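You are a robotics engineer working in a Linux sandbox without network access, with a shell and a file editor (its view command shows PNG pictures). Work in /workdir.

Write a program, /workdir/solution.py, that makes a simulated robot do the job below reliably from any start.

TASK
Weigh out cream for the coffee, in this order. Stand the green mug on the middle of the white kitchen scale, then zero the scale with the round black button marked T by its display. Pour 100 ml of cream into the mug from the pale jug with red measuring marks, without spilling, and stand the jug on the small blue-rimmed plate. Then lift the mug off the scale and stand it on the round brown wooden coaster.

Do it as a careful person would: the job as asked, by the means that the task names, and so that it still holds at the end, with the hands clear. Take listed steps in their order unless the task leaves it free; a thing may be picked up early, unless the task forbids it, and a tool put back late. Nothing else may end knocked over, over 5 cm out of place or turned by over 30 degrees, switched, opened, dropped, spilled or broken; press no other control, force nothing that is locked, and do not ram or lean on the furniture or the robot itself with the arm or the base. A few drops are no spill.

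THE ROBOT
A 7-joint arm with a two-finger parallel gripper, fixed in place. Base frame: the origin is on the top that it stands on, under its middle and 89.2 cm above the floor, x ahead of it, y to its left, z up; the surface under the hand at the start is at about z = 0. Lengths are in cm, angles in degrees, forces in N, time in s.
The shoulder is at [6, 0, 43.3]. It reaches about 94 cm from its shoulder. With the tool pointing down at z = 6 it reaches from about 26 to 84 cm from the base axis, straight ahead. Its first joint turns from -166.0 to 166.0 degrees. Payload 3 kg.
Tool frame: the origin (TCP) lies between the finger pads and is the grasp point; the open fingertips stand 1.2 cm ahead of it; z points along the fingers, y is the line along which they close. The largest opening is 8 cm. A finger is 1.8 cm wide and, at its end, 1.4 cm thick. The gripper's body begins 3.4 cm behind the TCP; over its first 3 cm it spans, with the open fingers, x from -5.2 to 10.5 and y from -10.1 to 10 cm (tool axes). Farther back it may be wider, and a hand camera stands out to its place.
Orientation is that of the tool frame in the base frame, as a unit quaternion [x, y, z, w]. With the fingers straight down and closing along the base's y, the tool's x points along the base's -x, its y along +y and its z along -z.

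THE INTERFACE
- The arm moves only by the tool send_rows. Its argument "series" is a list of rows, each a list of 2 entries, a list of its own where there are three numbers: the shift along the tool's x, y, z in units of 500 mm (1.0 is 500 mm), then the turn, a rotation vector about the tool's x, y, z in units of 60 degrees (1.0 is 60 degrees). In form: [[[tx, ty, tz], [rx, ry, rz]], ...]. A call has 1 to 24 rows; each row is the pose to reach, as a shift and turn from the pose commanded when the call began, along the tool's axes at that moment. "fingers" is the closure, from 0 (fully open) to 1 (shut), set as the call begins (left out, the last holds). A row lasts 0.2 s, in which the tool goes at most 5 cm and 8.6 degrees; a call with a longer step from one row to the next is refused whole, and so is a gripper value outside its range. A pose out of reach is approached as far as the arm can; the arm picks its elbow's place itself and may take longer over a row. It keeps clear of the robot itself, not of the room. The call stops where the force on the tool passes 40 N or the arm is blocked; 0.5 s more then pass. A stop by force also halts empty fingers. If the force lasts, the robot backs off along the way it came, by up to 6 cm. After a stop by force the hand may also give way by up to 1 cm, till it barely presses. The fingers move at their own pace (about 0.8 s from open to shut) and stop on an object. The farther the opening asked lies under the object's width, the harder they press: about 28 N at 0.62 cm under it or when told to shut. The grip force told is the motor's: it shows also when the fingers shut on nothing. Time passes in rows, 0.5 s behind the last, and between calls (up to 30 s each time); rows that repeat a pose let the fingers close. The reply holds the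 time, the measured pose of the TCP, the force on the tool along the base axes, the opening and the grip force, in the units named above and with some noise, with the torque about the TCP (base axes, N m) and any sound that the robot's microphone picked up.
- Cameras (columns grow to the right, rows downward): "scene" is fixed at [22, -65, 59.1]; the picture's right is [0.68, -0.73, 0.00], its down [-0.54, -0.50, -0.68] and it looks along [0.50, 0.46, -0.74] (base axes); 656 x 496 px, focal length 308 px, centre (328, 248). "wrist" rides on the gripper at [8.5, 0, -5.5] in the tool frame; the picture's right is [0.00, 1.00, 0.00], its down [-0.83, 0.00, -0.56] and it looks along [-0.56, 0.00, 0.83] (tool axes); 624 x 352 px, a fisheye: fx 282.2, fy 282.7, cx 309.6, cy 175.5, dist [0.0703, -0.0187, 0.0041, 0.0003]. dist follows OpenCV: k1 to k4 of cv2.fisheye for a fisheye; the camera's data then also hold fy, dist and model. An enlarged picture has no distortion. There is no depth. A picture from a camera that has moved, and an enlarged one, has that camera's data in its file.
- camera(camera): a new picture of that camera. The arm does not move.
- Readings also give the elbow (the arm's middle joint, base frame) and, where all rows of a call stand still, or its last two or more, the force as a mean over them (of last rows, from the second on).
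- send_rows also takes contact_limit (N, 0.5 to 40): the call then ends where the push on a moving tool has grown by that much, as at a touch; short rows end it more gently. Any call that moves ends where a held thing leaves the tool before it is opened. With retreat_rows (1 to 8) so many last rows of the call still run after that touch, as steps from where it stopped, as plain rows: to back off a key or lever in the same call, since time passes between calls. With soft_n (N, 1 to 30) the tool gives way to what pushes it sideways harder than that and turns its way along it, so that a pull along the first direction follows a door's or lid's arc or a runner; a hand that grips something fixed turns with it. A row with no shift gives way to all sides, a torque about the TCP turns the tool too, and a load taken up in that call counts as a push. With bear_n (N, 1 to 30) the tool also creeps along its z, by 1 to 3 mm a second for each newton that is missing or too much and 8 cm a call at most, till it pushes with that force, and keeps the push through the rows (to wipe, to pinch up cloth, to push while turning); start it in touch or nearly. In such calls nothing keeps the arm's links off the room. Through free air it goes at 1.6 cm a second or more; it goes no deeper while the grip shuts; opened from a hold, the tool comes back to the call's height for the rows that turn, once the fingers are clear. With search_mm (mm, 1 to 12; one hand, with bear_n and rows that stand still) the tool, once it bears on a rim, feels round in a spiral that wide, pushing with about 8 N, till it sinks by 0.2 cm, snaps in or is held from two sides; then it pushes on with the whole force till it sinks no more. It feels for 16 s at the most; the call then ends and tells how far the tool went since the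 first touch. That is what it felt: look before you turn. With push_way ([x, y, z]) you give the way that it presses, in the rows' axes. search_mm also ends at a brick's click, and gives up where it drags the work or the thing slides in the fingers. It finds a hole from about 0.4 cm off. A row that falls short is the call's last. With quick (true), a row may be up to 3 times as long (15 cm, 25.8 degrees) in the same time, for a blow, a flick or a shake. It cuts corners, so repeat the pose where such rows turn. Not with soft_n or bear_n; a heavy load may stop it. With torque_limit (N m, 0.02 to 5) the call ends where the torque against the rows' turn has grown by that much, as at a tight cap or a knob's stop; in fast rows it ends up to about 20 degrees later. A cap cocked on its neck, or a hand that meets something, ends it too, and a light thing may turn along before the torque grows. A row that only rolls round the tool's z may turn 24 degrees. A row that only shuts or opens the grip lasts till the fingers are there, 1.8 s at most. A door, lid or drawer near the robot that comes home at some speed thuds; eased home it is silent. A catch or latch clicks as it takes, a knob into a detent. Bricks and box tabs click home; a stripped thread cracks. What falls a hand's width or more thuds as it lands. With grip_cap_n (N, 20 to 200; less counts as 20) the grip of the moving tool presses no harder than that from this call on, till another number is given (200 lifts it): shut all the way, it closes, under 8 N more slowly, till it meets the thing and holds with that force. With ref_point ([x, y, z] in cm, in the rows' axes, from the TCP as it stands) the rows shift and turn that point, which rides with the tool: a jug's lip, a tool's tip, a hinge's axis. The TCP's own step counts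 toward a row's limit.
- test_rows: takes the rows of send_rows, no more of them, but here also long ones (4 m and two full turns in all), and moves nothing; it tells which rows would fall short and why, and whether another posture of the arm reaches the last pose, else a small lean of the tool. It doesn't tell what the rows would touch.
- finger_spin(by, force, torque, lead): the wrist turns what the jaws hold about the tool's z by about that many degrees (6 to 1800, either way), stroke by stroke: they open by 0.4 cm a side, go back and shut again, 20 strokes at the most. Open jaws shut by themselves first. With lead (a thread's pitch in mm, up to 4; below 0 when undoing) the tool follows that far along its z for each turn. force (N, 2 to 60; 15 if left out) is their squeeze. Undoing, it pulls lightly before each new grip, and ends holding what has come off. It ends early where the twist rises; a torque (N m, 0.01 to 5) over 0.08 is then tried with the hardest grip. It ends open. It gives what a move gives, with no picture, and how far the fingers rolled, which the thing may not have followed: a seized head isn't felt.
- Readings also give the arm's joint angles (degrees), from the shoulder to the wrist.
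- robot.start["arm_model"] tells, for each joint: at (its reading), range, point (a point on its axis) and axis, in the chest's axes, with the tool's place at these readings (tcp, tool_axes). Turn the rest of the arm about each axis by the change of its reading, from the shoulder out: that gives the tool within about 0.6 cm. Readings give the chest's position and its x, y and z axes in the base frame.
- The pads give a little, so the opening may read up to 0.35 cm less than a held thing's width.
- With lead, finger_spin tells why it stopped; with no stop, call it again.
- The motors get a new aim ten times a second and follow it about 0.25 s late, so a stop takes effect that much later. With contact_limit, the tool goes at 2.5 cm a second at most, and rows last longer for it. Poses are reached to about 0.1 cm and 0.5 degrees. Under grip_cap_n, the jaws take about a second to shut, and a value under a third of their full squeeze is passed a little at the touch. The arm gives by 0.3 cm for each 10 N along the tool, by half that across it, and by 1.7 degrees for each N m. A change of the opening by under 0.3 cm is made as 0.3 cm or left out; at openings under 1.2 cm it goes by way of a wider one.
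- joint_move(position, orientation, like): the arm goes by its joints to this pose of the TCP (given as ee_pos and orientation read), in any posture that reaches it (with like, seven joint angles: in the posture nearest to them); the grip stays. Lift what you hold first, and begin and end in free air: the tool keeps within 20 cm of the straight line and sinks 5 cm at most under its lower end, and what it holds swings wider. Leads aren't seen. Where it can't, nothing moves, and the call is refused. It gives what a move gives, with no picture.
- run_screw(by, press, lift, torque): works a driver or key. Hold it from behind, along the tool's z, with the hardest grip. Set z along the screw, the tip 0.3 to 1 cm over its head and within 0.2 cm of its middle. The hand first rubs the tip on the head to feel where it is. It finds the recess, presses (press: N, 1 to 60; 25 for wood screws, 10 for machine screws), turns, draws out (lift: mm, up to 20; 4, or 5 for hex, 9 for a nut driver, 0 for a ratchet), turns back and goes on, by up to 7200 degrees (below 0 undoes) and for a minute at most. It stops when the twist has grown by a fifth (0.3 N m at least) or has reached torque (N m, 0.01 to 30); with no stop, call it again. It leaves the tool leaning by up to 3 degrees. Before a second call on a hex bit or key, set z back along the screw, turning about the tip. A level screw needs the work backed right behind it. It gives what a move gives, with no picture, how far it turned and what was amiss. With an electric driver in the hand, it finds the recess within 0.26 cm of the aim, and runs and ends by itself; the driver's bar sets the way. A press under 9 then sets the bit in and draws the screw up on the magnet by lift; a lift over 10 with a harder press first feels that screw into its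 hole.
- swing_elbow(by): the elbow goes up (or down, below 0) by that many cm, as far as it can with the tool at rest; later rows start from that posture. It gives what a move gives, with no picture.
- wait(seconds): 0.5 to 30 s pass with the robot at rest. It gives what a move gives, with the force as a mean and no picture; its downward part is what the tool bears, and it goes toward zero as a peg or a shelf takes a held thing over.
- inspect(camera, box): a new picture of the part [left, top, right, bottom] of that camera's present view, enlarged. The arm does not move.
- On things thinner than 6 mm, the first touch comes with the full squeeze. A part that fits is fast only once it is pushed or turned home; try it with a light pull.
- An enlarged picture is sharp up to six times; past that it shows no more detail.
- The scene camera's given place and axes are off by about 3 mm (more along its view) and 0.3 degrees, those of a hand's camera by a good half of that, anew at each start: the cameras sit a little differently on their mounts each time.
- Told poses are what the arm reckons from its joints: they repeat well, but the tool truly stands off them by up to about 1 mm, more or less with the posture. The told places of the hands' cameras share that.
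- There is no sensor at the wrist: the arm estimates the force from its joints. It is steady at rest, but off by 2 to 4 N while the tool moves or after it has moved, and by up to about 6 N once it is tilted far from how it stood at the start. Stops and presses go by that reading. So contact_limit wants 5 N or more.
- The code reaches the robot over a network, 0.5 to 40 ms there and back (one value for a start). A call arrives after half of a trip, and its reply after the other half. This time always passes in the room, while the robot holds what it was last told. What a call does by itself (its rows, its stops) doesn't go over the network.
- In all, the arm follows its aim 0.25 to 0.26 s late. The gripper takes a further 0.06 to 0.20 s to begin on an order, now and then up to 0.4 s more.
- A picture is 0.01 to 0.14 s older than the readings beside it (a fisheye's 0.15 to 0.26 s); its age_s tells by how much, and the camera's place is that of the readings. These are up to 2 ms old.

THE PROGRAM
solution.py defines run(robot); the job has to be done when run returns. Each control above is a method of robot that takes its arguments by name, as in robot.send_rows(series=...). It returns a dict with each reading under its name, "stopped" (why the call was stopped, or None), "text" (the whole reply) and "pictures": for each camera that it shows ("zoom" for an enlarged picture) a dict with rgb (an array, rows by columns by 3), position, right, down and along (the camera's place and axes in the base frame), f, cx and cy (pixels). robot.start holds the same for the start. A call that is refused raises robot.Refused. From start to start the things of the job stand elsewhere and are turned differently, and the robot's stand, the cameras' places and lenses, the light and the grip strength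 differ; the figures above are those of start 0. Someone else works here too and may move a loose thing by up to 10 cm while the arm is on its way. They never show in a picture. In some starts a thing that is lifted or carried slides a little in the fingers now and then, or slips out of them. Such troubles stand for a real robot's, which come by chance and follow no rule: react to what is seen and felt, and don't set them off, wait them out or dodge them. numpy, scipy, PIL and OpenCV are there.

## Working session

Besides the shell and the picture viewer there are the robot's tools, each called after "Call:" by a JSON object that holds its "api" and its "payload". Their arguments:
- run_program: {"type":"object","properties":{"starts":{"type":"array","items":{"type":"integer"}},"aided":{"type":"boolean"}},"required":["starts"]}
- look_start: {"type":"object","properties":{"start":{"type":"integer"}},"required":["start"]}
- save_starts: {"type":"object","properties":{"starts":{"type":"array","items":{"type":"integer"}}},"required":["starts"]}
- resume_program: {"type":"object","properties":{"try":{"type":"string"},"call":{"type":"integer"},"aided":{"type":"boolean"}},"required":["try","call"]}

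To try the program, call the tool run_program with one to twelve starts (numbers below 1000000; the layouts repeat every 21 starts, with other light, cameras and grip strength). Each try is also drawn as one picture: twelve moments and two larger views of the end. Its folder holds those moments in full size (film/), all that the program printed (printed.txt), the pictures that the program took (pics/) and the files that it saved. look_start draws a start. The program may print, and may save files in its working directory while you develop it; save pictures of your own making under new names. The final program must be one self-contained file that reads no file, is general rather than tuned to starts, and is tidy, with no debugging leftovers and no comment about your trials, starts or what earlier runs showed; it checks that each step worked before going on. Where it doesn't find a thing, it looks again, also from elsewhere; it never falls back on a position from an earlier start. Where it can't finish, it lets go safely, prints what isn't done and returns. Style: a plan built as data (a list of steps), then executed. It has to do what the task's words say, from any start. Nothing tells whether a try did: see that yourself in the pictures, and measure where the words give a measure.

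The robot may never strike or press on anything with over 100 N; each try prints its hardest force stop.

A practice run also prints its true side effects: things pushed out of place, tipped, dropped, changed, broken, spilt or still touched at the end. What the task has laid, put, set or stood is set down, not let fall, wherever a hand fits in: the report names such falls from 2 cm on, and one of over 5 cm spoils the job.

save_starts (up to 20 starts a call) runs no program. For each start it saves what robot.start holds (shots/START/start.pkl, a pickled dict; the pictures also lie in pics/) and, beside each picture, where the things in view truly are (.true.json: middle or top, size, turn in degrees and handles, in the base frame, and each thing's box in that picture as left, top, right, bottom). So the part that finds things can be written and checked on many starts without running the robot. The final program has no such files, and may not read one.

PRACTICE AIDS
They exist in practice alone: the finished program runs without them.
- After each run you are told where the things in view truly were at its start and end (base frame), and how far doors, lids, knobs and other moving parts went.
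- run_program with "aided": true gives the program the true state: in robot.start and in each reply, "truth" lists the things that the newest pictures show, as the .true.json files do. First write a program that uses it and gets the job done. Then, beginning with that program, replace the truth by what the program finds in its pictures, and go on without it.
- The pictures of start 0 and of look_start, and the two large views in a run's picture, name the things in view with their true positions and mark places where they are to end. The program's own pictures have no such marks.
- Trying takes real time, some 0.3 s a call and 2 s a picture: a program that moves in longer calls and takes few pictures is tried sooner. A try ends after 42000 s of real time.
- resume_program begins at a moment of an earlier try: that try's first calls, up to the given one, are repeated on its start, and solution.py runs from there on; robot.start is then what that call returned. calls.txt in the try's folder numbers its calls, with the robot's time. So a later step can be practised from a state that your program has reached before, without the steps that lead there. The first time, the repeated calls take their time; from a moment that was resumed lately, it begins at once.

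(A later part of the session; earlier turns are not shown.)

```bash
cd /workdir; cat src/c_plan.py
```

```text
# ---------------------------------------------------------------------------------------------
# The arm's model: kinematics and clearance, for many postures at once
# ---------------------------------------------------------------------------------------------

SHOULDER = np.array([6.0, 0.0, 43.3])
CAMERA_IN_TOOL = np.array([8.5, 0.0, -5.5])
CAMERA_AXES = Rotation.from_matrix(np.array([[0, 1, 0], [-0.8261, 0, -0.5636],
                                             [-0.5636, 0, 0.8261]]).T).as_matrix()
FINGERTIP = 1.2

# Obstacles are upright prisms: x, y, yaw, half length, half width, rounding, bottom, top.
STAND_PLATE = (-2.5, 4.0, 0, 17.5, 17.0, 0, 7.0, 10.0)
STAND = [STAND_PLATE, (0, 0, 0, 0, 0, 10.0, 0, 7.0), (6, 0, 0, 0, 0, 7.2, 10.0, 37.0),
         (-2, 0, 0, 4.5, 5.5, 3.0, 10.0, 22.0), (-17, 17, 0, 0, 0, 4.0, 10.0, 150.0)]

# Balls that fill the hand (tool frame: x, y, z, radius): fingers, body, camera, wrist.
HAND_BALLS = np.array(
    [(0, s * 2.0, 0.3, 1.0) for s in (-1, 1)] + [(0, s * 2.9, -2.0, 1.2) for s in (-1, 1)]
    + [(0, y, -5.2, 2.3) for y in np.linspace(-8.4, 8.4, 7)]
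    + [(0, y, -8.8, 2.9) for y in np.linspace(-7.8, 7.8, 5)]
    + [(-4.0, 0, -6.3, 2.6), (9.2, 0, -6.6, 2.1), (5.6, 0, -8.5, 1.5)]
    + [(0, -6.0, -13.0, 3.8), (0, 0, -14.0, 5.0), (0, 0, -19.0, 5.0), (0, 0, -23.0, 5.2)])
# Balls on the links: joint whose point they start from, (joint, cm along its axis) twice, radius.
FOREARM_BALLS = [(4, (4, 0), (5, 0), 5.6), (4, (4, 0), (5, 8), 4.8), (4, (4, -9), (5, 7.5), 4.0),
                 (4, (4, -18), (5, 4), 5.0), (4, (4, -27), (5, 0), 6.0)]
ELBOW_BALLS = [(3, (3, 4.5), (3, 0), 6.5), (3, (3, -4.5), (3, 0), 6.5)]
UPPER_ARM_BALLS = [(1, (1, 6.3), (2, 0), 6.5), (1, (1, -6.3), (2, 0), 6.5),
                   (1, (2, 11), (2, 0), 6.3), (1, (2, 21), (2, 0), 6.0), (1, (1, -3), (0, -8), 6.8)]


def prisms(thing):
    """The obstacles that a thing makes; for a vessel the handle comes last."""
    x, y, z = thing.at
    if thing.name == "scale":
        return [(x, y, thing.yaw, *SCALE_HALF, 0, 0, SCALE_TOP + 0.2)]
    if thing.name in DISCS:
        return [(x, y, 0, 0, 0, DISCS[thing.name][0], 0, DISCS[thing.name][1])]
    v = VESSELS[thing.name]
    hx, hy, _ = thing.point([6.2, 0, 0])
    return [(x, y, 0, 0, 0, v.girth, z, z + 0.6 * v.height), (x, y, 0, 0, 0, v.rim, z, z + v.height),
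            (hx, hy, thing.yaw, 1.8, 0, HANDLE_RADIUS, z + 2.5, z + v.handle[0][1] + HANDLE_RADIUS)]


def prism_distance(points, obstacles, flat=0.0):
    """From each point (widened to a level disc of radius flat) to the nearest obstacle."""
    x, y, z = (points[..., i].astype(np.float32) for i in range(3))
    nearest = np.full(x.shape, 1e3, np.float32)
    flat = np.asarray(flat, np.float32)
    for ox, oy, yaw, length, width, rounding, bottom, top in np.asarray(obstacles, np.float32):
        dx, dy = x - ox, y - oy
        if length or width:
            c, s = np.cos(yaw), np.sin(yaw)
            dx, dy = (np.maximum(np.abs(c * dx + s * dy) - length, 0),
                      np.maximum(np.abs(c * dy - s * dx) - width, 0))
        side = np.maximum(np.sqrt(dx * dx + dy * dy) - rounding - flat, 0)
        height = np.maximum(np.maximum(bottom - z, z - top), 0)
        np.minimum(nearest, side * side + height * height, out=nearest)
    return np.sqrt(nearest)


def shortage(margin, least, ample):
    """The cost of a margin: nothing where it is ample, infinite where it is under the least."""
    return np.where(margin < least, np.inf, ramp(margin, ample, least) ** 2)


class ArmModel:
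    def __init__(self, start):
        model, chest = start["arm_model"], np.array(start["chest axes"]).T
        origin = np.array(start["chest position"])
        self.rest = rad(model["at"])
        self.low, self.high = rad(model["range"]).T
        self.points = np.array(model["point"]) @ chest.T + origin
        self.axes = unit(np.array(model["axis"]) @ chest.T)
        self.tcp = chest @ model["tcp"] + origin
        self.tool = Rotation.from_matrix(chest @ np.array(model["tool_axes"]).T).as_matrix()
        self.cross = np.array([np.cross(np.eye(3), a) for a in self.axes])

    def forward(self, q):
        """Tool position and axes, and each joint's point and axis."""
        n = len(q)
        turn, shift = np.tile(np.eye(3), (n, 1, 1)), np.zeros((n, 3))
        points, axes = np.empty((n, 7, 3)), np.empty((n, 7, 3))
        sine, versine = np.sin(q - self.rest), 1 - np.cos(q - self.rest)
        for i, k in enumerate(self.cross):
            flat = turn.reshape(-1, 3)
            points[:, i] = (flat @ self.points[i]).reshape(n, 3) + shift
            axes[:, i] = (flat @ self.axes[i]).reshape(n, 3)
            turn = (turn + sine[:, i, None, None] * (flat @ k).reshape(n, 3, 3)
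                    + versine[:, i, None, None] * (flat @ k @ k).reshape(n, 3, 3))
            shift = points[:, i] - turn @ self.points[i]
        return turn @ self.tcp + shift, turn @ self.tool, points, axes

    def reach(self, q, p, axes, rounds):
        """Move the joints as little as possible to the pose, as the arm itself does in rows."""
        for round_ in range(rounds + 1):
            state = now, now_axes, points, joint_axes = self.forward(q)
            twist = 0.5 * np.cross(now_axes, axes, axis=-2).sum(-1)
            error = np.concatenate([(p - now) / 30, twist], 1)
            if round_ == rounds:
                aligned = (now_axes * axes).sum((1, 2)) > 2
                return q, np.where(aligned, 30 * np.linalg.norm(error, axis=1), np.inf), state
            jacobian = np.concatenate([np.cross(joint_axes, now[:, None] - points) / 30, joint_axes], 2)
            gram = inverse(jacobian) @ jacobian + 1e-4 * np.eye(6)
            step = (jacobian @ np.linalg.solve(gram, error[..., None]))[..., 0]
            step *= np.minimum(1, 0.4 / np.maximum(np.abs(step).max(1, keepdims=True), 1e-9))
            q = np.clip(q + step, self.low, self.high)

    def solve(self, p, axes, swivel):
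        """Elbow-up postures for the poses, with the elbow swung aside by about swivel."""
        azimuth = bearing(p - 15 * axes[..., 2] - SHOULDER)
        roll = wrap(azimuth - bearing(axes[..., 1]) + np.pi / 2 + rad(45)) - rad(45)
        q = np.tile(rad([0.0, 25, 0, 120, 0, 50, 0]), (len(p), 1))
        q[:, 0], q[:, 2], q[:, 6] = azimuth - 0.8 * swivel, swivel, roll
        return self.reach(np.clip(q, self.low, self.high), p, axes, 25)

    @staticmethod
    def link_balls(state, table):
        _, _, points, axes = state
        centres = [points[:, j] + s * axes[:, a] + t * axes[:, b] for j, (a, s), (b, t), _ in table]
        return np.stack(centres, 1), np.array([row[-1] for row in table])

    def outer_balls(self, state):
        """Hand and forearm."""
        hand = state[0][:, None] + HAND_BALLS[:, :3] @ inverse(state[1])
        forearm, radii = self.link_balls(state, FOREARM_BALLS)
        return np.concatenate([hand, forearm], 1), np.concatenate([HAND_BALLS[:, 3], radii])

    def all_balls(self, state):
        parts = [self.outer_balls(state), self.link_balls(state, ELBOW_BALLS + UPPER_ARM_BALLS)]
        return np.concatenate([c for c, _ in parts], 1), np.concatenate([r for _, r in parts])

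    def cost(self, q, state, obstacles, least=0.6, ample=3.0):
        """How near each posture comes to the joints' ends, to the robot itself and to things."""
        ends = np.minimum(q - self.low, self.high - q)
        cost = shortage(ends, rad(2), rad(14)).sum(1) + shortage(q[:, 3], rad(31), rad(50))
        centres, radii = self.outer_balls(state)
        inner, inner_radii = self.link_balls(state, UPPER_ARM_BALLS)
        square = ((centres ** 2).sum(2)[:, :, None] + (inner ** 2).sum(2)[:, None]
                  - 2 * centres @ inverse(inner))
        own = (np.sqrt(square[:, :-1]) - radii[:-1, None] - inner_radii).min((1, 2))
        own = np.minimum(own, (prism_distance(centres, STAND) - radii).min(1))
        elbow, elbow_radii = self.link_balls(state, ELBOW_BALLS)
        own = np.minimum(own, (prism_distance(elbow, STAND) - elbow_radii).min(1))
        things = np.minimum(prism_distance(centres, obstacles), centres[..., 2]) - radii
        return cost + shortage(own, 1.5, 5.0) + shortage(things.min(1), least, ample)

    def transit(self, start, goal, obstacles):
        """Postures through which the joints can go from start to goal in free air, or None."""
        middle = (start + goal) / 2
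        raised = middle - rad([0, 25, 0, 10, 0, 0, 0])
        spread = np.random.default_rng(0).normal(size=(150, 7)) * rad([15, 15, 15, 15, 20, 20, 5])
        vias = np.clip(np.vstack([middle, raised, raised + spread]), self.low + 0.1, self.high - 0.1)
        t = np.linspace(0, 1, 13)[1:, None, None]
        q = np.concatenate([start + t * (vias - start), vias + t[:-1] * (goal - vias)]).reshape(-1, 7)
        cost = self.cost(q, self.forward(q), obstacles, 1.5, 7.0).reshape(-1, len(vias))
        cost = cost.mean(0) + 0.4 * np.linalg.norm(vias - middle, axis=1)
        best = np.argmin(cost)
        if not np.isfinite(cost[best]):
            return None
        corners = [start, goal] if best == 0 else [start, vias[best], goal]
        return [q for a, b in zip(corners, corners[1:]) for q in self.hops(a, b)]

    def hops(self, a, b):
        """Cut a joint move into pieces in which the tool neither bulges nor sags much."""
        t = np.linspace(0, 1, 9)[:, None]
        p = self.forward(a + t * (b - a))[0]
        bulge = np.linalg.norm(p - (p[0] + t * (p[-1] - p[0])), axis=1).max()
        if bulge < 12 and p[:, 2].min() > min(p[0, 2], p[-1, 2]) - 2.5:
            return [b]
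        return self.hops(a, (a + b) / 2) + self.hops((a + b) / 2, b)


# ---------------------------------------------------------------------------------------------
# Planning
#
# A path is a list of keys (x, y, z, yaw, tilt) for a frame that rides with the tool. For a held
# vessel that frame stands in the middle of its foot, with x pointing away from the fingers.
# ---------------------------------------------------------------------------------------------

APPROACH = 4.5              # the fingers come down on the wall from this far above
CARRY_LOW, CARRY_HIGH = 4.0, 15.0
TILT_WATCH, TILT_MAX = rad(30), rad(76)


def key(at, yaw, tilt=0.0):
    at, yaw, tilt = np.asarray(at, float), np.asarray(yaw, float), np.asarray(tilt, float)
    shape = np.broadcast_shapes(at.shape[:-1], yaw.shape, tilt.shape)
    return np.concatenate([np.broadcast_to(at, shape + (3,)), np.broadcast_to(yaw, shape)[..., None],
                           np.broadcast_to(tilt, shape)[..., None]], -1)


def raised(keys, height):
    return keys + np.multiply.outer(height, [0, 0, 1, 0, 0])


def key_axes(keys):
    return turn_z(keys[..., 3]) @ turn_y(keys[..., 4])


def tool_pose(keys, offset, grip):
    axes = key_axes(keys)
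    return keys[..., :3] + apply(axes, offset), axes @ grip


def wall_grip(vessel, lean, side):
    """The tool's place and axes in the vessel's frame: pads on the wall, leaning along it."""
    upright = turn_z(side * np.pi / 2) @ np.diag([-1.0, 1.0, -1.0])
    grip = turn_y(-vessel.flare) @ upright @ turn_y(lean)
    room = 3.4 * np.cos(lean) - 1.9 * np.abs(np.sin(lean)) - 0.55       # under the hand's body
    depth = np.minimum(vessel.pinch_depth, room)
    return np.stack([np.full_like(lean, -vessel.pinch_radius), 0 * lean, vessel.height - depth], -1), grip


def pour_key(mouth, yaw, tilt):
    """The jug's key at this tilt: its lip over the mug's mouth, its wall just clear of the rim."""
    mug, jug = VESSELS["mug"], VESSELS["jug"]
    short = np.interp(tilt, rad([0, 15, 30, 42]), [6.6, 3.8, 1.2, 0.2])
    above = (0.9 + (mug.rim - short) * np.cos(tilt)) / np.sin(np.maximum(tilt, TILT_WATCH))
    above = np.where(tilt < TILT_WATCH, np.interp(tilt, rad([0, 30]), [4.6, 6.56]), np.maximum(above, 2.9))
    lip = mouth - short[..., None] * heading(yaw) + above[..., None] * UP
    return key(lip - apply(turn_z(yaw) @ turn_y(tilt), np.array([jug.rim, 0, jug.height])), yaw, tilt)


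def way_out(at, vessel):
    """The level shift that lets a vessel rise past the edge of the robot's stand."""
    x, y, _, length, width = STAND_PLATE[:5]
    away = at[:2] - np.clip(at[:2], [x - length, y - width], [x + length, y + width])
    return np.append(unit(away) * max(0.0, vessel.girth + 1.5 - np.linalg.norm(away)), 0)


def load_discs(vessel):
    """Level discs (x, y, z, disc radius, thickness) that fill a vessel; its handle along x."""
    radii, heights = np.array(vessel.profile).T
    body = [(0, 0, z, np.interp(z, heights, radii), 0) for z in np.linspace(0, vessel.height, 9)]
    return np.array(body + [(r, 0, z, 0, HANDLE_RADIUS + 0.2) for r, z in vessel.handle[1:5]])


@dataclass
class Options:
    """Many candidate ways at once, each simulated up to the same stage."""
    q: np.ndarray           # the posture reached
    cost: np.ndarray
    offset: np.ndarray      # the tool's place in the riding frame
    grip: np.ndarray        # the tool's axes in the riding frame
    handle: np.ndarray      # the handle's bearing in the riding frame
    family: np.ndarray      # options with the same grasp share this number
    first_q: np.ndarray     # the posture in which the first path begins
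    paths: list             # per stage, the keys of every option

    def __len__(self):
        return len(self.cost)

    def __getitem__(self, index):
        fields = {name: value[index] for name, value in vars(self).items() if name != "paths"}
        return Options(paths=[path[index] for path in self.paths], **fields)

    @property
    def end(self):
        return self.paths[-1][:, -1]

    def times(self, *choices):
        """Every option with every combination of the choices."""
        index, *values = combinations(np.arange(len(self)), *choices)
        return (self[index], *values)

    def best(self, count, per_family=None):
        order = np.argsort(self.cost)
        if per_family:
            rank = np.zeros(len(self), int)
            for family in np.unique(self.family):
                members = order[self.family[order] == family]
                rank[members] = np.arange(len(members))
            order = order[rank[order] < per_family]
        return self[order[:count]]


class Planner:
    def __init__(self, model, things):
        self.model, self.things = model, things

    def obstacles(self, *without):
        return [p for name, thing in self.things.items() if name not in without for p in prisms(thing)]

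    def begin(self, keys, offset, grip, handle, cost):
        """Options for all postures that reach these keys."""
        index, swivel = combinations(np.arange(len(keys)), rad([0, -45, 45]))
        q, miss, _ = self.model.solve(*tool_pose(keys[index], offset[index], grip[index]), swivel)
        cost = cost[index] + 0.15 * q[:, 2] ** 2 + 0.1 * q[:, 4] ** 2
        options = Options(q, cost, offset[index], grip[index], handle[index], index, q, [keys[index, None]])
        return options[miss < 0.05]

    def follow(self, options, keys, obstacles, load=None, load_obstacles=(), least=0.6):
        """Simulate the rows along the keys; keep the options that get through."""
        keys = np.stack([options.end] + list(keys), 1)
        options = replace(options, paths=options.paths + [keys])
        worst = np.zeros(len(options))
        for leg in range(keys.shape[1] - 1):
            if not len(options):
                break
            span = options.paths[-1][:, leg + 1] - options.paths[-1][:, leg]
            steps = np.ceil(np.maximum(np.linalg.norm(span[:, :3], axis=1) / 3.5,
                                       np.abs(span[:, 3:]).max(1) / rad(11)) + 1e-6)
            q = options.q.copy()
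            for step in range(1, int(steps.max()) + 1):
                live = np.flatnonzero((steps >= step) & np.isfinite(worst))
                if not len(live):
                    break
                now = options.paths[-1][live, leg] + span[live] * (step / steps[live, None])
                pose = tool_pose(now, options.offset[live], options.grip[live])
                reached, miss, state = self.model.reach(q[live], *pose, 3)
                cost = self.model.cost(reached, state, obstacles, least)
                cost += shortage(rad(35) - np.abs(reached - q[live]).max(1), 0, rad(15))
                if load is not None:
                    cost += self.load_cost(now, options.handle[live], load, load_obstacles)
                worst[live] = np.maximum(worst[live], np.where(miss < 0.1, cost, np.inf))
                q[live] = reached
            alive = np.isfinite(worst)
            options, worst = replace(options, q=q)[alive], worst[alive]
        return replace(options, cost=options.cost + worst)

    @staticmethod
    def load_cost(keys, handle, discs, obstacles):
        axes = key_axes(keys) @ turn_z(handle)
        centres = keys[:, None, :3] + discs[:, :3] @ inverse(axes)
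        stand = (prism_distance(centres, STAND, discs[:, 3]) - discs[:, 4]).min(1)
        things = (prism_distance(centres, obstacles, discs[:, 3]) - discs[:, 4]).min(1)
        return shortage(stand, 0.1, 2.0) + shortage(things, 0.4, 2.0)

    def grasps(self, name):
        """Ways to come down on the wall of a standing vessel."""
        thing, vessel = self.things[name], VESSELS[name]
        # The fingers keep off the handle, and so does the jug's lip, which lies opposite them.
        handles = np.arange(45, 136 if name == "jug" else 181, 15)
        handles = rad(np.concatenate([handles, -handles]) + 180.0)
        leans = rad([0, 12, -12, 24, -24, 33, -33] + ([42, -42] if name == "mug" else []))
        handle, lean, side = combinations(wrap(handles), leans, [-1, 1])
        offset, grip = wall_grip(vessel, lean, side)
        keys = key(thing.at, thing.yaw - handle)
        cost = (1.2 * (lean / rad(33)) ** 2 + 0.3 * ramp(np.abs(handle), rad(115), rad(135))
                + (0.3 * ramp(np.abs(handle), rad(65), rad(45)) if name == "jug" else 0))
        options = self.begin(raised(keys, APPROACH + 3), offset, grip, handle, cost)
        return self.follow(options, [raised(options.end, -APPROACH - 3)],
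                           self.obstacles(name) + prisms(thing)[-1:], least=0.2)

    def holding(self, q, at, yaw, offset, grip, handle):
        """The one option that the arm is in now."""
        return Options(q[None], np.zeros(1), offset[None], grip[None], np.array([handle]),
                       np.zeros(1, int), q[None], [key(at, yaw)[None, None]])

    def lift(self, options, name):
        out = np.append(way_out(options.end[0, :3], VESSELS[name]), [0, 0])
        start = options.end
        clear = max(CARRY_LOW - start[0, 2], 2.0)
        keys = [raised(start, 0.6), raised(start, 0.6) + out] if out.any() else []
        return self.follow(options, keys + [raised(start + out, clear)], self.obstacles(name))

    def carry(self, options, name, goal, yaw):
        """Routes to a point in the air: low and straight if possible, else round or over things."""
        index, height, aside = combinations(np.arange(len(options)), [CARRY_LOW, CARRY_HIGH], [0, -9, 9, -18, 18])
        detour = 1.5 * (height > CARRY_LOW) + 0.035 * np.abs(aside)
        goal = np.broadcast_to(goal, (len(options), 3))
        done, found = np.zeros(len(options), bool), []
        for price in np.unique(detour):
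            pick = (detour == price) & ~done[index]
            if not pick.any():
                continue
            rows, batch = index[pick], options[index[pick]]
            a, b = batch.end, key(goal[rows], yaw[rows])
            level = np.maximum(height[pick], np.minimum(a[:, 2], b[:, 2]))
            a_up, b_up = (raised(k, np.maximum(level - k[:, 2], 0)) for k in (a, b))
            middle = (a_up + b_up) / 2
            middle[:, :3] += aside[pick, None] * heading(bearing(b - a) + np.pi / 2)
            batch = replace(batch, cost=batch.cost + price + 0.12 * np.abs(b - a)[:, 3], family=rows)
            batch = self.follow(batch, [a_up, middle, b_up, b], self.obstacles(name),
                                load_discs(VESSELS[name]), self.obstacles(name))
            done[batch.family[batch.cost < options.cost[batch.family] + price + 1.2]] = True
            found.append(replace(batch, family=options.family[batch.family]))
        return joined(found)

    def turned(self, options, at_end):
        """The options with each yaw that leaves the wrist within its range and within reach."""
        options, turn = options.times(rad(np.arange(-300, 301, 15)))
        yaw = options.end[:, 3] + turn
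        p, axes = tool_pose(at_end(yaw), options.offset, options.grip)
        swing = wrap(bearing(p - SHOULDER) - bearing(options.end[:, :3] - SHOULDER))
        roll = options.q[:, 6] + swing - turn
        flange = p - 20.7 * axes[..., 2] - SHOULDER
        stretch = np.hypot((flange * axes[..., 2]).sum(1), np.linalg.norm(np.cross(flange, axes[..., 2]), axis=1) - 8.8)
        keep = (roll > self.model.low[6] - 0.3) & (roll < self.model.high[6] + 0.3) & (stretch < 72)
        return options[keep], yaw[keep]

    def set_downs(self, options, name, spot, yaw_cost=None, count=1500):
        """Ways to carry the vessel over the spot, stand it there and draw the fingers out."""
        out = way_out(spot, VESSELS[name])
        hover = spot + out + max(CARRY_LOW - spot[2], 2.5) * UP
        options, yaw = self.turned(options, lambda yaw: key(spot, yaw))
        if yaw_cost is not None:
            options = replace(options, cost=options.cost + yaw_cost(yaw + options.handle))
        # Carrying is dear to simulate, so weed out the end poses that no posture suits first.
        q, miss, state = self.model.solve(*tool_pose(key(spot, yaw), options.offset, options.grip), 0.0)
        rough = np.minimum(self.model.cost(q, state, self.obstacles(name)), 4) + 4 * (miss > 0.05)
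        order = np.argsort(options.cost + rough + 0.12 * np.abs(yaw - options.end[:, 3]))[:count]
        if not len(order):
            return options
        options = self.carry(options[order], name, hover, yaw[order])
        down = key(spot, options.end[:, 3])
        keys = [raised(down, 0.6) + np.append(out, [0, 0]), raised(down, 0.6)] if out.any() else []
        options = self.follow(options, keys + [down], self.obstacles(name),
                              load_discs(VESSELS[name])[-4:], [p for p in self.obstacles(name) if p[7] > 3] + STAND)
        return self.follow(options, [raised(options.end, APPROACH + 3)], self.obstacles(name))

    def pours(self, options, scene):
        """Ways to bring the jug beside the mug and tip it, with the display in view."""
        mug, scale = self.things["mug"], self.things["scale"]
        mouth = mug.at + VESSELS["mug"].height * UP
        options, yaw = self.turned(options, lambda yaw: pour_key(mouth, yaw, 0 * yaw + rad(30)))
        hidden = sum(~self.wrist_sees_display(pour_key(mouth, yaw, 0 * yaw + tilt), options.offset, options.grip)
                     for tilt in rad([45, 58, 70]))
        over_handle = ramp(np.abs(wrap(yaw + np.pi - mug.yaw)), rad(60), rad(35))
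        options = replace(options, cost=options.cost + 1.5 * hidden + 6 * over_handle)
        order = np.argsort(options.cost + 0.12 * np.abs(yaw - options.end[:, 3]))[:1500]
        if not len(order):
            return options
        options, yaw = options[order], yaw[order]
        options = self.carry(options, "jug", pour_key(mouth, yaw, 0 * yaw)[:, :3], yaw)
        yaw = options.end[:, 3]
        tilts = rad([15, 30, 42, 54, 65, 76, 65, 54, 42, 30, 15, 0])
        return self.follow(options, [pour_key(mouth, yaw, 0 * yaw + tilt) for tilt in tilts], self.obstacles("jug"),
                           load_discs(VESSELS["jug"])[-4:], self.obstacles("jug"), least=0.0)

    def wrist_sees_display(self, keys, offset, grip):
        """Whether the whole display shows past the mug and the held jug."""
        p, axes = tool_pose(keys, offset, grip)
        eye = p + axes @ CAMERA_IN_TOOL
        corners = self.things["scale"].point(DISPLAY + np.array([(x, y, 0) for x in (-3.2, 3.2) for y in (-1.4, 1.4)]))
        rays = corners - eye[:, None]
        local = rays @ (axes @ CAMERA_AXES)
        off_axis = np.arctan2(np.linalg.norm(local[..., :2], axis=2), local[..., 2])
        spot = np.abs(unit(local[..., :2])) * off_axis[..., None]
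        seen = (spot[..., 0] < rad(56)).all(1) & (spot[..., 1] < rad(32)).all(1)
        along = (eye[:, None, None] + rays[:, :, None] * np.linspace(0.1, 0.95, 22)[:, None]).reshape(len(p), -1, 3)
        jug = prisms(Thing("jug", np.zeros(3)))
        in_jug = (along - keys[:, None, :3]) @ key_axes(keys)
        return (seen & (prism_distance(in_jug, jug[:2]).min(1) > 0.3)
                & (prism_distance(along, prisms(self.things["mug"])).min(1) > 0.3))


def joined(parts):
    fields = {name: np.concatenate([vars(part)[name] for part in parts]) for name in vars(parts[0]) if name != "paths"}
    return Options(paths=[np.concatenate(stage) for stage in zip(*(part.paths for part in parts))], **fields)
```

```bash
cd /workdir; cat dev/base.py; cat dev/tplan.py; cat dev/mont.py
```

```text
import numpy as np, cv2, pickle, time
from scipy.spatial.transform import Rotation as Rot, Slerp
def unit(v):
    v=np.asarray(v,float); return v/np.linalg.norm(v)
def frame(z,xhint):
    z=unit(z); x=np.asarray(xhint,float); x=unit(x-z*(x@z)); return np.column_stack([x,np.cross(z,x),z])
def project(c,P):
    P=np.asarray(P,float); d=P-c['position']
    x,y,z=d@c['right'],d@c['down'],d@c['along']
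    if c.get('model')=='fisheye':
        r=np.hypot(x,y); th=np.arctan2(r,z); k=c['dist']; t2=th*th
        td=th*(1+t2*(k[0]+t2*(k[1]+t2*(k[2]+t2*k[3])))); s=td/np.maximum(r,1e-9)
        return np.stack([c['cx']+c['f']*x*s,c['cy']+c['fy']*y*s],-1)
    return np.stack([c['cx']+c['f']*x/z,c['cy']+c.get('fy',c['f'])*y/z],-1)
class A:
    def __init__(s,robot):
        s.r=robot; s.take(robot.start); s.log=[]
    def take(s,r):
        if 'ee_pos' in r:
            s.p=np.array(r['ee_pos'],float); s.R=Rot.from_quat(r['orientation']).as_matrix(); s.last=r
        return r
    def go(s,p,R=None,step=4.5,deg=8,**kw):
        R=s.R if R is None else R
        for _ in range(6):
            d=s.R.T@(np.asarray(p)-s.p); w=Rot.from_matrix(s.R.T@R).as_rotvec(degrees=True)
            n=max(1,int(np.ceil(max(np.linalg.norm(d)/step,np.linalg.norm(w)/deg))))
            rows=[[list(d*k/n/50),list(w*k/n/60)] for k in range(1,min(n,24)+1)]
            r=s.take(s.r.send_rows(series=rows,**kw))
            if n<=24 or r['stopped']: break
        if r['stopped']: print('stopped',r['stopped'])
        return r
    def jgo(s,p,R,**kw):
        return s.take(s.r.joint_move(position=list(map(float,p)),orientation=list(Rot.from_matrix(R).as_quat()),**kw))
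    def zoom(s,cam,c,P,half,tag=''):
        u=project(c,P); 
        r=s.r.inspect(camera=cam,box=[max(0,int(u[0]-half)),max(0,int(u[1]-half)),min(c['rgb'].shape[1],int(u[0]+half)),min(c['rgb'].shape[0],int(u[1]+half))])
        z=r['pictures']['zoom']; s.log.append((tag,z,r.get('truth'))); return z
    def cam(s,cam,tag=''):
        r=s.r.camera(camera=cam); z=r['pictures'][cam]; s.log.append((tag,z,r.get('truth'))); return z
    def save(s): pickle.dump(s.log,open('log.pkl','wb'))
def look_pose(target,az,el,dist):
    """tool pose whose camera looks at target from azimuth az (direction from target to camera), elevation el"""
    az,el=np.radians([az,el]); v=np.array([np.cos(az)*np.cos(el),np.sin(az)*np.cos(el),np.sin(el)])
    along=-v; right=np.array([-np.sin(az),np.cos(az),0.])*-1
    right=unit(np.cross(along,[0,0,1.]))*-1
    down=np.cross(along,right)
    C=np.column_stack([right,down,along])
    T=np.column_stack([[0,1,0],[-.8261,0,-.5636],[-.5636,0,.8261]])
    R=C@T.T
    return np.asarray(target)+v*dist-R@np.array([8.5,0,-5.5]),R
def skew(a): return np.array([[0,-a[2],a[1]],[a[2],0,-a[0]],[-a[1],a[0],0.]])
class Kin:
    def __init__(s,start):
        m=start['arm_model']; C=np.array(start['chest axes']).T; o=np.array(start['chest position'])
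        s.q0=np.radians(m['at']); s.lo,s.hi=np.radians(m['range']).T
        s.pt=np.array(m['point'])@C.T+o; s.ax=np.array([unit(C@a) for a in m['axis']])
        s.tcp=C@m['tcp']+o; s.R0=Rot.from_matrix(C@np.array(m['tool_axes']).T).as_matrix()
        s.K=[skew(a) for a in s.ax]; s.K2=[k@k for k in s.K]
    def fk(s,q):
        q=np.atleast_2d(q); n=len(q); R=np.tile(np.eye(3),(n,1,1)); t=np.zeros((n,3)); P=np.empty((n,7,3)); Ax=np.empty((n,7,3))
        d=q-s.q0; sn,cs=np.sin(d),1-np.cos(d)
        for i in range(7):
            P[:,i]=R@s.pt[i]+t; Ax[:,i]=R@s.ax[i]
            R=R@(np.eye(3)+sn[:,i,None,None]*s.K[i]+cs[:,i,None,None]*s.K2[i]); t=P[:,i]-R@s.pt[i]
        return R@s.tcp+t,R@s.R0,P,Ax
    def jac(s,p,P,Ax,L=30.):
        return np.concatenate([np.cross(Ax,p[:,None]-P)/L,Ax],2).transpose(0,2,1)
    def ik(s,p,R,q,iters=60,pull=0.15):
        p=np.atleast_2d(p); R=np.reshape(R,(-1,3,3)); q=np.array(np.broadcast_to(q,(max(len(p),len(np.atleast_2d(q))),7)))
        mid,half=(s.lo+s.hi)/2,(s.hi-s.lo)/2
        for it in range(iters):
            pc,Rc,P,Ax=s.fk(q); e=np.concatenate([(p-pc)/30,Rot.from_matrix(R@Rc.transpose(0,2,1)).as_rotvec()],1)
            J=s.jac(pc,P,Ax); Jp=J.transpose(0,2,1)@np.linalg.inv(J@J.transpose(0,2,1)+1e-3*np.eye(6))
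            u=(q-mid)/half; g=-(u**7*2+u*np.array([.05,0,1,0,.2,0,0]))*(pull if it<iters-10 else 0)
            dq=(Jp@(e-(J@g[...,None])[...,0])[...,None])[...,0]+g
            dq*=np.minimum(1,.4/np.maximum(np.abs(dq).max(1),1e-9))[:,None]
            q=np.clip(q+dq,s.lo+.02,s.hi-.02)
        pc,Rc,P,Ax=s.fk(q)
        return q,np.linalg.norm(p-pc,axis=1)+30*Rot.from_matrix(R@Rc.transpose(0,2,1)).magnitude()
    def solve(s,p,R):
        az=np.arctan2(p[1],p[0]-6)
        seeds=np.array([[az,.3,0,2,j5,1.0,j7] for j7 in (-3,-.8,1.4) for j5 in (0,1.2,-1.2)])
        q,e=s.ik(np.tile(p,(9,1)),np.tile(R,(9,1,1)),seeds)
        u=(q-(s.lo+s.hi)/2)/((s.hi-s.lo)/2); k=np.argmin(e*5+(u**8).sum(1)+u[:,2]**2+.3*u[:,4]**2)
        return q[k],e[k]
def _jp(s,p,R):
    if not hasattr(s,'k'): s.k=Kin(s.r.start)
    q,e=s.k.solve(np.asarray(p,float),R); t=s.last['time_s']
    r=s.jgo(p,R,like=list(np.degrees(q)))
    print('jp',np.round(p,1),'e %.2f'%e,np.degrees(q).round(0),r['joint angles'],'dt %.1f'%(r['time_s']-t),r['stopped'],'fkerr',(s.k.fk(np.radians(r['joint angles']))[0][0]-s.p).round(2))
    return r
A.jp=_jp
def things(r): return {t['name']:t for t in r['truth']}
def axis_of(t):
    off={'green mug':1.75,'pitcher of cream':2.15}[t['name']]; y=np.radians(t['yaw'])
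    return np.array([t['centre'][0]-off*np.cos(y),t['centre'][1]-off*np.sin(y),0]),y
def look2(target,az,el,dist,flip):
    az,el=np.radians([az,el]); v=np.array([np.cos(az)*np.cos(el),np.sin(az)*np.cos(el),np.sin(el)])
    along=-v; right=unit(np.cross(along,[0,0,1.]))*(1 if flip else -1)
    C=np.column_stack([right,np.cross(along,right),along])
    T=np.column_stack([[0,1,0],[-.8261,0,-.5636],[-.5636,0,.8261]])
    R=Rot.from_matrix(C@T.T).as_matrix()
    return np.asarray(target)+v*dist-R@np.array([8.5,0,-5.5]),R
def er(a): return np.array([np.cos(a),np.sin(a),0.])
UP=np.array([0,0,1.])
def hold(s,fingers,n=5,**kw): return s.take(s.r.send_rows(series=[[[0,0,0],[0,0,0]]]*n,fingers=fingers,**kw))
A.hold=hold
def show(a,n,tag):
    r=a.take(a.r.wait(seconds=.6)); t=things(r).get(n)
    if t is None: t=things(a.r.camera(camera='scene')).get(n)
    if t is None: print(tag,'unseen'); return
    print(tag,'t',r['time_s'],'gap',r['finger_gap'],r['finger_force'],'F',r['ft_force'],r['moment'],t['centre'],t['yaw'],t['tilt'],'in tool',(a.R.T@(t['centre']-a.p)).round(2),(a.R.T@(t['handles'][0]-a.p)).round(2))
    return t
def rot(ax,deg): return Rot.from_rotvec(unit(ax)*np.radians(deg)).as_matrix()
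_go=A.go
def go2(s,p,R=None,**kw):
    q0=s.last['joint angles']; p0,R0=s.p,s.R; r=_go(s,p,R,**kw)
    s.__dict__.setdefault('moves',[]).append((q0,p0,R0,np.array(p),R0 if R is None else R,r['joint angles'],r['stopped'],'out of reach' in r['text'],kw)); return r
A.go=go2
def _save(s): pickle.dump(s.log,open('log.pkl','wb')); pickle.dump(s.moves,open('moves.pkl','wb'))
A.save=_save
import sys,pickle,json,time
exec(open('src/a_head.py').read()+open('src/c_plan.py').read())
NAMES={'green mug':'mug','pitcher of cream':'jug','used side plate':'plate','birch coaster':'coaster'}
def truth_things(tr):
    T={}
    for t in tr:
        y=rad(t.get('yaw',0))
        if t['name'] in NAMES:
            n=NAMES[t['name']]; off={'mug':1.75,'jug':2.15}.get(n,0)
            T[n]=Thing(n,np.array([*t['centre'][:2],t['foot_top_z'][0]])-off*heading(y),y)
        if t['name']=='kitchen scale pan': T['scale']=Thing('scale',np.array([*t['top'][:2],0])-1.8*heading(y+np.pi/2),y)
    return T
def desc(o):
    if not len(o): return 'NONE'
    b=o.best(1); z=b.grip[0][:,2]
    return 'n=%d cost %.2f lean %.0f handle %.0f q0 %s qend %s'%(len(o),b.cost[0],np.degrees(np.arcsin(z[1])),np.degrees(b.handle[0]),np.degrees(b.first_q[0]).round().astype(int),np.degrees(b.q[0]).round().astype(int))
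if __name__=='__main__':
  for s in map(int,sys.argv[1:]):
    st=pickle.load(open(f'shots/{s}/start.pkl','rb')); T=truth_things(json.load(open(f'shots/{s}/pics/000_scene.true.json'))['things'])
    P=Planner(ArmModel(st),T); t0=time.time()
    g=P.lift(P.grasps('mug').best(150,2),'mug'); sc=T['scale']
    o=P.set_downs(g,'mug',sc.top,lambda h:2*ramp(np.abs(wrap(h-sc.yaw-np.pi/2)),rad(45),rad(130))); print(s,'mug ',desc(o),'%.1fs'%(time.time()-t0)); t0=time.time()
    b=o.best(1); T['mug']=Thing('mug',sc.top,b.end[0,3]+b.handle[0])
    g=P.grasps('jug'); g=P.lift(g.best(250,2),'jug'); o=P.pours(g,None); print(s,'pour',desc(o),'%.1fs'%(time.time()-t0)); t0=time.time()
    o=P.set_downs(o.best(200,3),'jug',T['plate'].top); print(s,'plat',desc(o),'%.1fs'%(time.time()-t0)); t0=time.time()
    if len(o):
        b=o.best(1); T['jug']=Thing('jug',T['plate'].top,b.end[0,3]+b.handle[0])
        k=b.paths[4][0]; print('     vis',[bool(P.wrist_sees_display(k[i:i+1],b.offset,b.grip)[0]) for i in range(2,7)],'h',b.paths[3][0][:,2].max(),b.paths[5][0][:,2].max())
    g=P.lift(P.grasps('mug').best(300,2),'mug'); spot=T['coaster'].top; w=way_out(spot,VESSELS['mug']); spot=spot+unit(w)*max(0,np.linalg.norm(w)-1.5)
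    o=P.set_downs(g,'mug',spot); print(s,'coas',desc(o),'%.1fs'%(time.time()-t0))
import sys,cv2,numpy as np
def mont(ims,out,cols=3,size=None,labels=None):
    if size is None: size=(max(i.shape[1] for i in ims),max(i.shape[0] for i in ims))
    g=[]
    for k,i in enumerate(ims):
        s=min(size[0]/i.shape[1],size[1]/i.shape[0]); i=cv2.resize(i,(int(i.shape[1]*s),int(i.shape[0]*s)),interpolation=cv2.INTER_AREA if s<1 else cv2.INTER_CUBIC)
        if i.ndim==2: i=np.dstack([i]*3)
        c=np.zeros((size[1],size[0],3),np.uint8); c[:i.shape[0],:i.shape[1]]=i
        if labels: cv2.putText(c,str(labels[k]),(3,14),0,.5,(0,0,255),1,cv2.LINE_AA)
        g.append(c)
    while len(g)%cols: g.append(g[0]*0)
    cv2.imwrite(out,np.vstack([np.hstack(g[k:k+cols]) for k in range(0,len(g),cols)]))
if __name__=='__main__':
    out,cols,w,h=sys.argv[1],*map(int,sys.argv[2:5]); f=sys.argv[5:]
    mont([cv2.imread(x) for x in f],out,cols,(w,h),[x.split('/')[-1][:-4] for x in f])
```

```bash
cd /workdir; (OPENBLAS_NUM_THREADS=1 python3 dev/tplan.py 0 1 2 4 5 6 7 8 9 10 > /tmp/a.txt 2>&1 & OPENBLAS_NUM_THREADS=1 python3 dev/tplan.py 11 12 13 14 15 16 17 18 19 20 > /tmp/b.txt 2>&1; wait); cat /tmp/a.txt /tmp/b.txt | cut -c1-150
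```

```text
0 mug  n=1344 cost 0.49 lean -12 handle -105 q0 [ -16    2   20  168   89   10 -103] qend [-29  19  -6 135  35  30 -85] 0.9s
0 pour n=1255 cost 0.29 lean 0 handle -75 q0 [-49  42   0  95   0  43 -43] qend [-44  27  -4 132   5  22 -30] 1.3s
0 plat n=37 cost 3.03 lean -24 handle 90 q0 [-34  41  -6  96 -16  60 -39] qend [ -59   70   14   48  -33   44 -135] 0.3s
     vis [True, True, True, True, False] h 4.200000000000003 4.5
0 coas n=1487 cost 0.00 lean 0 handle 30 q0 [-34  11   3 154   4   7  79] qend [-97  17  24 148  -4  11  44] 0.8s
1 mug  n=1253 cost 0.53 lean 12 handle 105 q0 [-25   4  43 164 -16  27 -37] qend [ -36    8    8  157  -79    4 -124] 1.0s
1 pour n=710 cost 0.39 lean 0 handle -105 q0 [-35  19   0 137   0  23  47] qend [-48  17   4 152  -6  11 -15] 1.5s
1 plat n=1472 cost 0.39 lean 0 handle -105 q0 [-35  19   0 137   0  23  47] qend [-54  59   4  62  -4  60 -28] 0.7s
     vis [False, True, True, True, True] h 4.200000000000003 4.5
1 coas n=937 cost 0.73 lean 24 handle -60 q0 [-30  14   2 140   5  50 -12] qend [-45   2 -23 163 -19  39 -32] 1.0s
2 mug  n=1473 cost 0.03 lean 0 handle -90 q0 [ 54  11  -1 152  -1  25 -94] qend [  32   29   -9  116    2   42 -111] 0.8s
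2 pour n=1026 cost 0.84 lean 0 handle -105 q0 [ 44  56 -24  74  24  55  98] qend [ 14  31  -7 123   8  26 -22] 1.3s
2 plat n=1403 cost 1.09 lean 0 handle -105 q0 [ 44  56 -24  74  24  55  98] qend [ 17  66 -26  53  26  66  77] 0.7s
     vis [False, True, True, True, True] h 4.200000000000003 4.5
2 coas n=8 cost 2.61 lean -12 handle 90 q0 [ 36  19 -16 142 -22   8  90] qend [  26   16  -34  160 -137  -25   28] 2.9s
4 mug  n=1328 cost 0.13 lean 0 handle 30 q0 [ 71  45   0  96   0  32 -88] qend [108  24 -26 133   7  23 -22] 0.9s
4 pour n=824 cost 1.34 lean 24 handle -75 q0 [ 79   0 -46 164   5  40   3] qend [ 99  19  -8 145 100  18  44] 1.3s
4 plat n=1065 cost 1.63 lean 24 handle -75 q0 [ 79   0 -46 164   5  40   3] qend [107  -2 -16 161   2  45   3] 1.0s
     vis [False, True, True, True, True] h 4.200000000000003 4.5
4 coas n=1451 cost 0.00 lean 0 handle -45 q0 [ 72  19   2 141   3  13  77] qend [89 64 -2 58  2 50 94] 0.7s
5 mug  n=1479 cost 0.21 lean 0 handle 15 q0 [-12  20   0 136   0  32 -88] qend [-22  29 -16 119  25  39 -43] 0.8s
5 pour n=801 cost 0.92 lean 12 handle 105 q0 [ -52   69   24   54  -22   50 -193] qend [-33  45 -12  95   2  50 -40] 1.2s
5 plat n=1486 cost 0.92 lean 12 handle 105 q0 [ -52   69   24   54  -22   50 -193] qend [-48  56 -14  67   2  65 -53] 0.7s
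     vis [True, True, True, True, False] h 4.200000000000003 4.5
5 coas n=1451 cost 0.05 lean 0 handle -45 q0 [-35  32   1 111   1  45 -82] qend [-40   4  -1 163   2  22 -88] 0.8s
6 mug  n=1410 cost 0.16 lean 0 handle -30 q0 [-33  10   0 154   0  24 -89] qend [-54  14 -18 144  18  30 -69] 0.8s
6 pour n=648 cost 0.26 lean 0 handle 90 q0 [-78  46   0  87   0  46 -12] qend [-84  20  -4 146   6  14 -28] 1.3s
6 plat n=1486 cost 0.26 lean 0 handle 90 q0 [-78  46   0  87   0  46 -12] qend [-89  31  -5 112   5  37 -32] 0.7s
     vis [False, True, True, True, False] h 4.200000000000003 4.5
6 coas n=325 cost 1.20 lean -12 handle 60 q0 [-64   9 -16 164 -24  -8  55] qend [ -73   18  -30  154 -134  -28   38] 2.0s
7 mug  n=1446 cost 0.52 lean -12 handle -30 q0 [ 86   3 -41 166  32  25  52] qend [ 60  33 -51 130  61  47  76] 0.8s
7 pour n=1061 cost 0.31 lean 0 handle 90 q0 [  9  50   0  81   0  49 -15] qend [ -1  28  -2 130   3  22 -30] 1.2s
7 plat n=1478 cost 0.38 lean 0 handle 90 q0 [  9  50   0  81   0  49 -15] qend [-7 63 -9 54  8 63 -9] 0.6s
     vis [False, True, True, True, False] h 4.200000000000003 4.5
7 coas n=1391 cost 0.21 lean 12 handle 0 q0 [  8  22   1 127   1  45 -31] qend [ -6   3 -17 162 -12  28 -50] 0.8s
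8 mug  n=1482 cost 0.00 lean 0 handle -90 q0 [ 73   8   1 158   2  22  94] qend [ 52  15  -9 141  -2  31  67] 0.6s
8 pour n=579 cost 0.47 lean 12 handle -90 q0 [ 51  48  -2  83  -3  61 -18] qend [ 40  30  -9 123  -9  34 -45] 1.4s
8 plat n=1462 cost 0.72 lean 12 handle -90 q0 [ 51  48  -2  83  -3  61 -18] qend [  24   63   20   60  -26   49 -157] 0.7s
     vis [True, True, True, True, False] h 4.200000000000003 4.5
8 coas n=514 cost 1.09 lean -24 handle -60 q0 [  59   19  -24  136   46   46 -129] qend [  48   -1  -49  167   21   37 -148] 1.0s
9 mug  n=1380 cost 0.27 lean 12 handle -105 q0 [-19   4   1 163   2  27 -32] qend [-27  38  -3  99  -4  56 -54] 0.9s
9 pour n=939 cost 1.14 lean 12 handle -90 q0 [-30  64   5  55   8  65  70] qend [-48  47   9  91 -15  54 -20] 1.3s
9 plat n=1342 cost 1.42 lean 12 handle -90 q0 [-30  64   5  55   8  65  70] qend [-43  62  -6  57  20  61  91] 0.7s
     vis [False, True, True, True, True] h 4.200000000000003 4.5
9 coas n=1486 cost 0.00 lean 0 handle 45 q0 [-28  24  -1 131  -1  17  96] qend [-76  11  19 159  -5   3  71] 0.8s
10 mug  n=1287 cost 0.50 lean -12 handle 90 q0 [ 40   4 -40 165  33  25  52] qend [ 23  22 -45 142   6  29 -32] 1.0s
10 pour n=1094 cost 0.53 lean 0 handle -105 q0 [-29  64   0  54   0  61  95] qend [-64  28  14 130 -17  23 -17] 1.6s
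10 plat n=1460 cost 0.53 lean 0 handle -105 q0 [-29  64   0  54   0  61  95] qend [-63  51  14  78 -14  53 -27] 0.7s
     vis [False, True, True, True, False] h 4.200000000000003 4.5
10 coas n=958 cost 0.75 lean -12 handle 0 q0 [ -10   14  -20  155   15   -2 -140] qend [ 58  32 -85 165  62  47  13] 1.0s
11 mug  n=1456 cost 0.00 lean 0 handle -90 q0 [ 40   9   4 157  10  21 -66] qend [ 42  32   0 111   6  44 -64] 0.8s
11 pour n=569 cost 1.93 lean 24 handle -120 q0 [  39   70   23   55  -24   35 -182] qend [ 54  57 -19  76  -3  64 -49] 1.7s
11 plat n=1000 cost 2.03 lean -24 handle 90 q0 [  50   67   -4   57   -5   33 -159] qend [  38   51  -18   88    8   21 -159] 0.6s
     vis [True, True, True, True, True] h 4.200000000000003 4.5
11 coas n=1496 cost 0.00 lean 0 handle 60 q0 [ 45  21  -1 136  -1  15  95] qend [  2  20  12 141  -1  12  63] 0.8s
12 mug  n=1481 cost 0.00 lean 0 handle -75 q0 [ 46  11   5 154  10  23 -63] qend [ 29  23  -5 127   5  38 -85] 0.7s
12 pour n=1096 cost 0.67 lean 0 handle -105 q0 [ 26  39   0 102   0  40  46] qend [  2  26   4 134  -5  21 -14] 1.3s
12 plat n=1489 cost 0.68 lean 0 handle -105 q0 [ 26  39   0 102   0  40  46] qend [ -2  57   4  64  -4  58 -23] 0.7s
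     vis [False, True, True, True, False] h 4.200000000000003 4.5
12 coas n=11 cost 1.11 lean -12 handle 60 q0 [ 38  15 -18 152 -20   0  73] qend [  10   17  -21  154 -148  -26   35] 2.7s
13 mug  n=1425 cost 0.21 lean 12 handle -105 q0 [ 48   4   1 163   1  28 -33] qend [ 31  18 -11 136  -4  40 -56] 0.8s
13 pour n=753 cost 0.35 lean 0 handle 90 q0 [18 52  0 77  0 51 19] qend [  2  22   0 141   0  17 -26] 1.6s
13 plat n=1491 cost 0.35 lean 0 handle 90 q0 [18 52  0 77  0 51 19] qend [  1  35   0 105   0  40 -28] 0.7s
     vis [False, True, True, True, False] h 4.200000000000003 4.5
13 coas n=1 cost 1.54 lean -12 handle 15 q0 [ 63  11 -41 163  -3  -4  68] qend [  31   17  -25  154 -147  -27   32] 2.6s
14 mug  n=1475 cost 0.00 lean 0 handle -90 q0 [ 47  10   3 155   6  23 105] qend [ 31  23  -5 128   3  38  84] 0.7s
14 pour n=1097 cost 0.26 lean 0 handle 75 q0 [  0  42   0  96   0  42 -24] qend [ 10  25  -2 135   3  20 -19] 1.1s
14 plat n=90 cost 1.92 lean 24 handle 105 q0 [ 16  56 -25  72  22  81  -5] qend [  -8   71   27   51  -23   39 -193] 0.4s
     vis [False, True, True, True, True] h 4.200000000000003 4.5
14 coas n=260 cost 1.02 lean -12 handle 75 q0 [ 64  17 -37 153   2   2  75] qend [   3   18  -19  151 -144  -27   43] 2.1s
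15 mug  n=1411 cost 0.13 lean 0 handle -60 q0 [ 67  11   0 152   0  25 -91] qend [ 47  13 -17 146  13  30 -80] 0.9s
15 pour n=516 cost 0.58 lean 0 handle -90 q0 [ 28  31   0 116   0  33   1] qend [ 17  17  -6 152   8  11 -24] 1.5s
15 plat n=1495 cost 0.58 lean 0 handle -90 q0 [ 28  31   0 116   0  33   1] qend [  1  48  -7  81   7  51 -35] 0.7s
     vis [False, True, True, True, False] h 4.200000000000003 4.5
15 coas n=501 cost 2.02 lean 24 handle -60 q0 [  5  18  28 137 -36  51 -37] qend [  0  -4  38 171 -15  36 -33] 2.2s
16 mug  n=1467 cost 0.13 lean 0 handle 15 q0 [-49  32   0 120   0  20 -91] qend [ -7  17 -35 148   8  15 -30] 0.8s
16 pour n=921 cost 1.01 lean -12 handle -75 q0 [-52   2   5 163  15  26  19] qend [-44  34   6 116   7  40  35] 1.2s
16 plat n=1086 cost 1.37 lean -12 handle -75 q0 [ -4   2 -42 163  19  26  16] qend [ 17  -4 -23 167  26  23  49] 1.0s
     vis [True, True, True, True, False] h 4.200000000000003 4.5
16 coas n=1464 cost 0.00 lean 0 handle -45 q0 [-51  12   1 153   1   7  86] qend [-46  61  -1  64   1  48  91] 0.7s
17 mug  n=1483 cost 0.15 lean 0 handle -15 q0 [-13  17   0 142   0  29 -89] qend [-23  38 -11 101  16  49 -60] 0.8s
17 pour n=795 cost 0.90 lean 12 handle -105 q0 [-34  56   5  71   9  52  93] qend [-52  52  15  83 -21  59 -19] 1.2s
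17 plat n=1448 cost 1.18 lean 12 handle -105 q0 [-34  56   5  71   9  52  93] qend [-51  61   0  58  14  61  87] 0.6s
     vis [True, True, True, True, False] h 4.200000000000003 4.5
17 coas n=1368 cost 0.22 lean -12 handle -60 q0 [ -36   41    4   96   11   53 -100] qend [ -57    3   -1  163   15   28 -131] 0.9s
18 mug  n=1459 cost 0.25 lean 0 handle 60 q0 [ 56  16   0 144   1  28  93] qend [  8  16  14 145 -32  15 -31] 0.9s
18 pour n=839 cost 1.57 lean 24 handle -105 q0 [  24   68   -2   57   -2   32 -172] qend [ 51  51 -42 102  22  60 -47] 1.6s
18 plat n=1382 cost 1.69 lean 24 handle -105 q0 [  24   68   -2   57   -2   32 -172] qend [ 32  66 -34  59   8  58 -94] 0.8s
     vis [True, True, True, True, False] h 4.200000000000003 4.5
18 coas n=1003 cost 0.72 lean -12 handle -30 q0 [  15   17    5  149    6    0 -158] qend [134  28 -85 164  63  45  27] 1.0s
19 mug  n=1593 cost 1.93 lean 33 handle -75 q0 [-10   1  44 168 -23  44 -20] qend [-15  20  36 138 -38  61 -25] 0.8s
19 pour n=438 cost 0.47 lean 12 handle -90 q0 [13 41  0 95 -1 56 -5] qend [  8  20 -10 143  -7  28 -27] 1.6s
19 plat n=1467 cost 0.63 lean 12 handle -90 q0 [13 41  0 95 -1 56 -5] qend [ -5  61 -14  57  19  74  22] 0.7s
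     vis [False, True, True, True, True] h 4.200000000000003 4.5
19 coas n=76 cost 2.80 lean 33 handle -15 q0 [  7  15   2 139   4  59 -10] qend [-21   0 -46 167 -19  46 -22] 1.9s
20 mug  n=1475 cost 0.14 lean 0 handle -90 q0 [ 82   5 -42 165  16  20 -92] qend [  55   35  -38  117   29   46 -117] 0.7s
20 pour n=414 cost 2.70 lean 33 handle -135 q0 [   6   69   21   60  -25   21 -179] qend [ 37  56 -31  83   3  69 -47] 1.2s
20 plat n=823 cost 2.80 lean 33 handle -135 q0 [   6   69   21   60  -25   21 -179] qend [ 25  67 -28  55  -8  61 -85] 0.6s
     vis [True, True, True, True, False] h 4.200000000000003 4.5
20 coas n=1495 cost 0.00 lean 0 handle -75 q0 [ 16  28   0 118   1  42 -85] qend [  -4   24   -6  128   -1   36 -110] 0.8s
```

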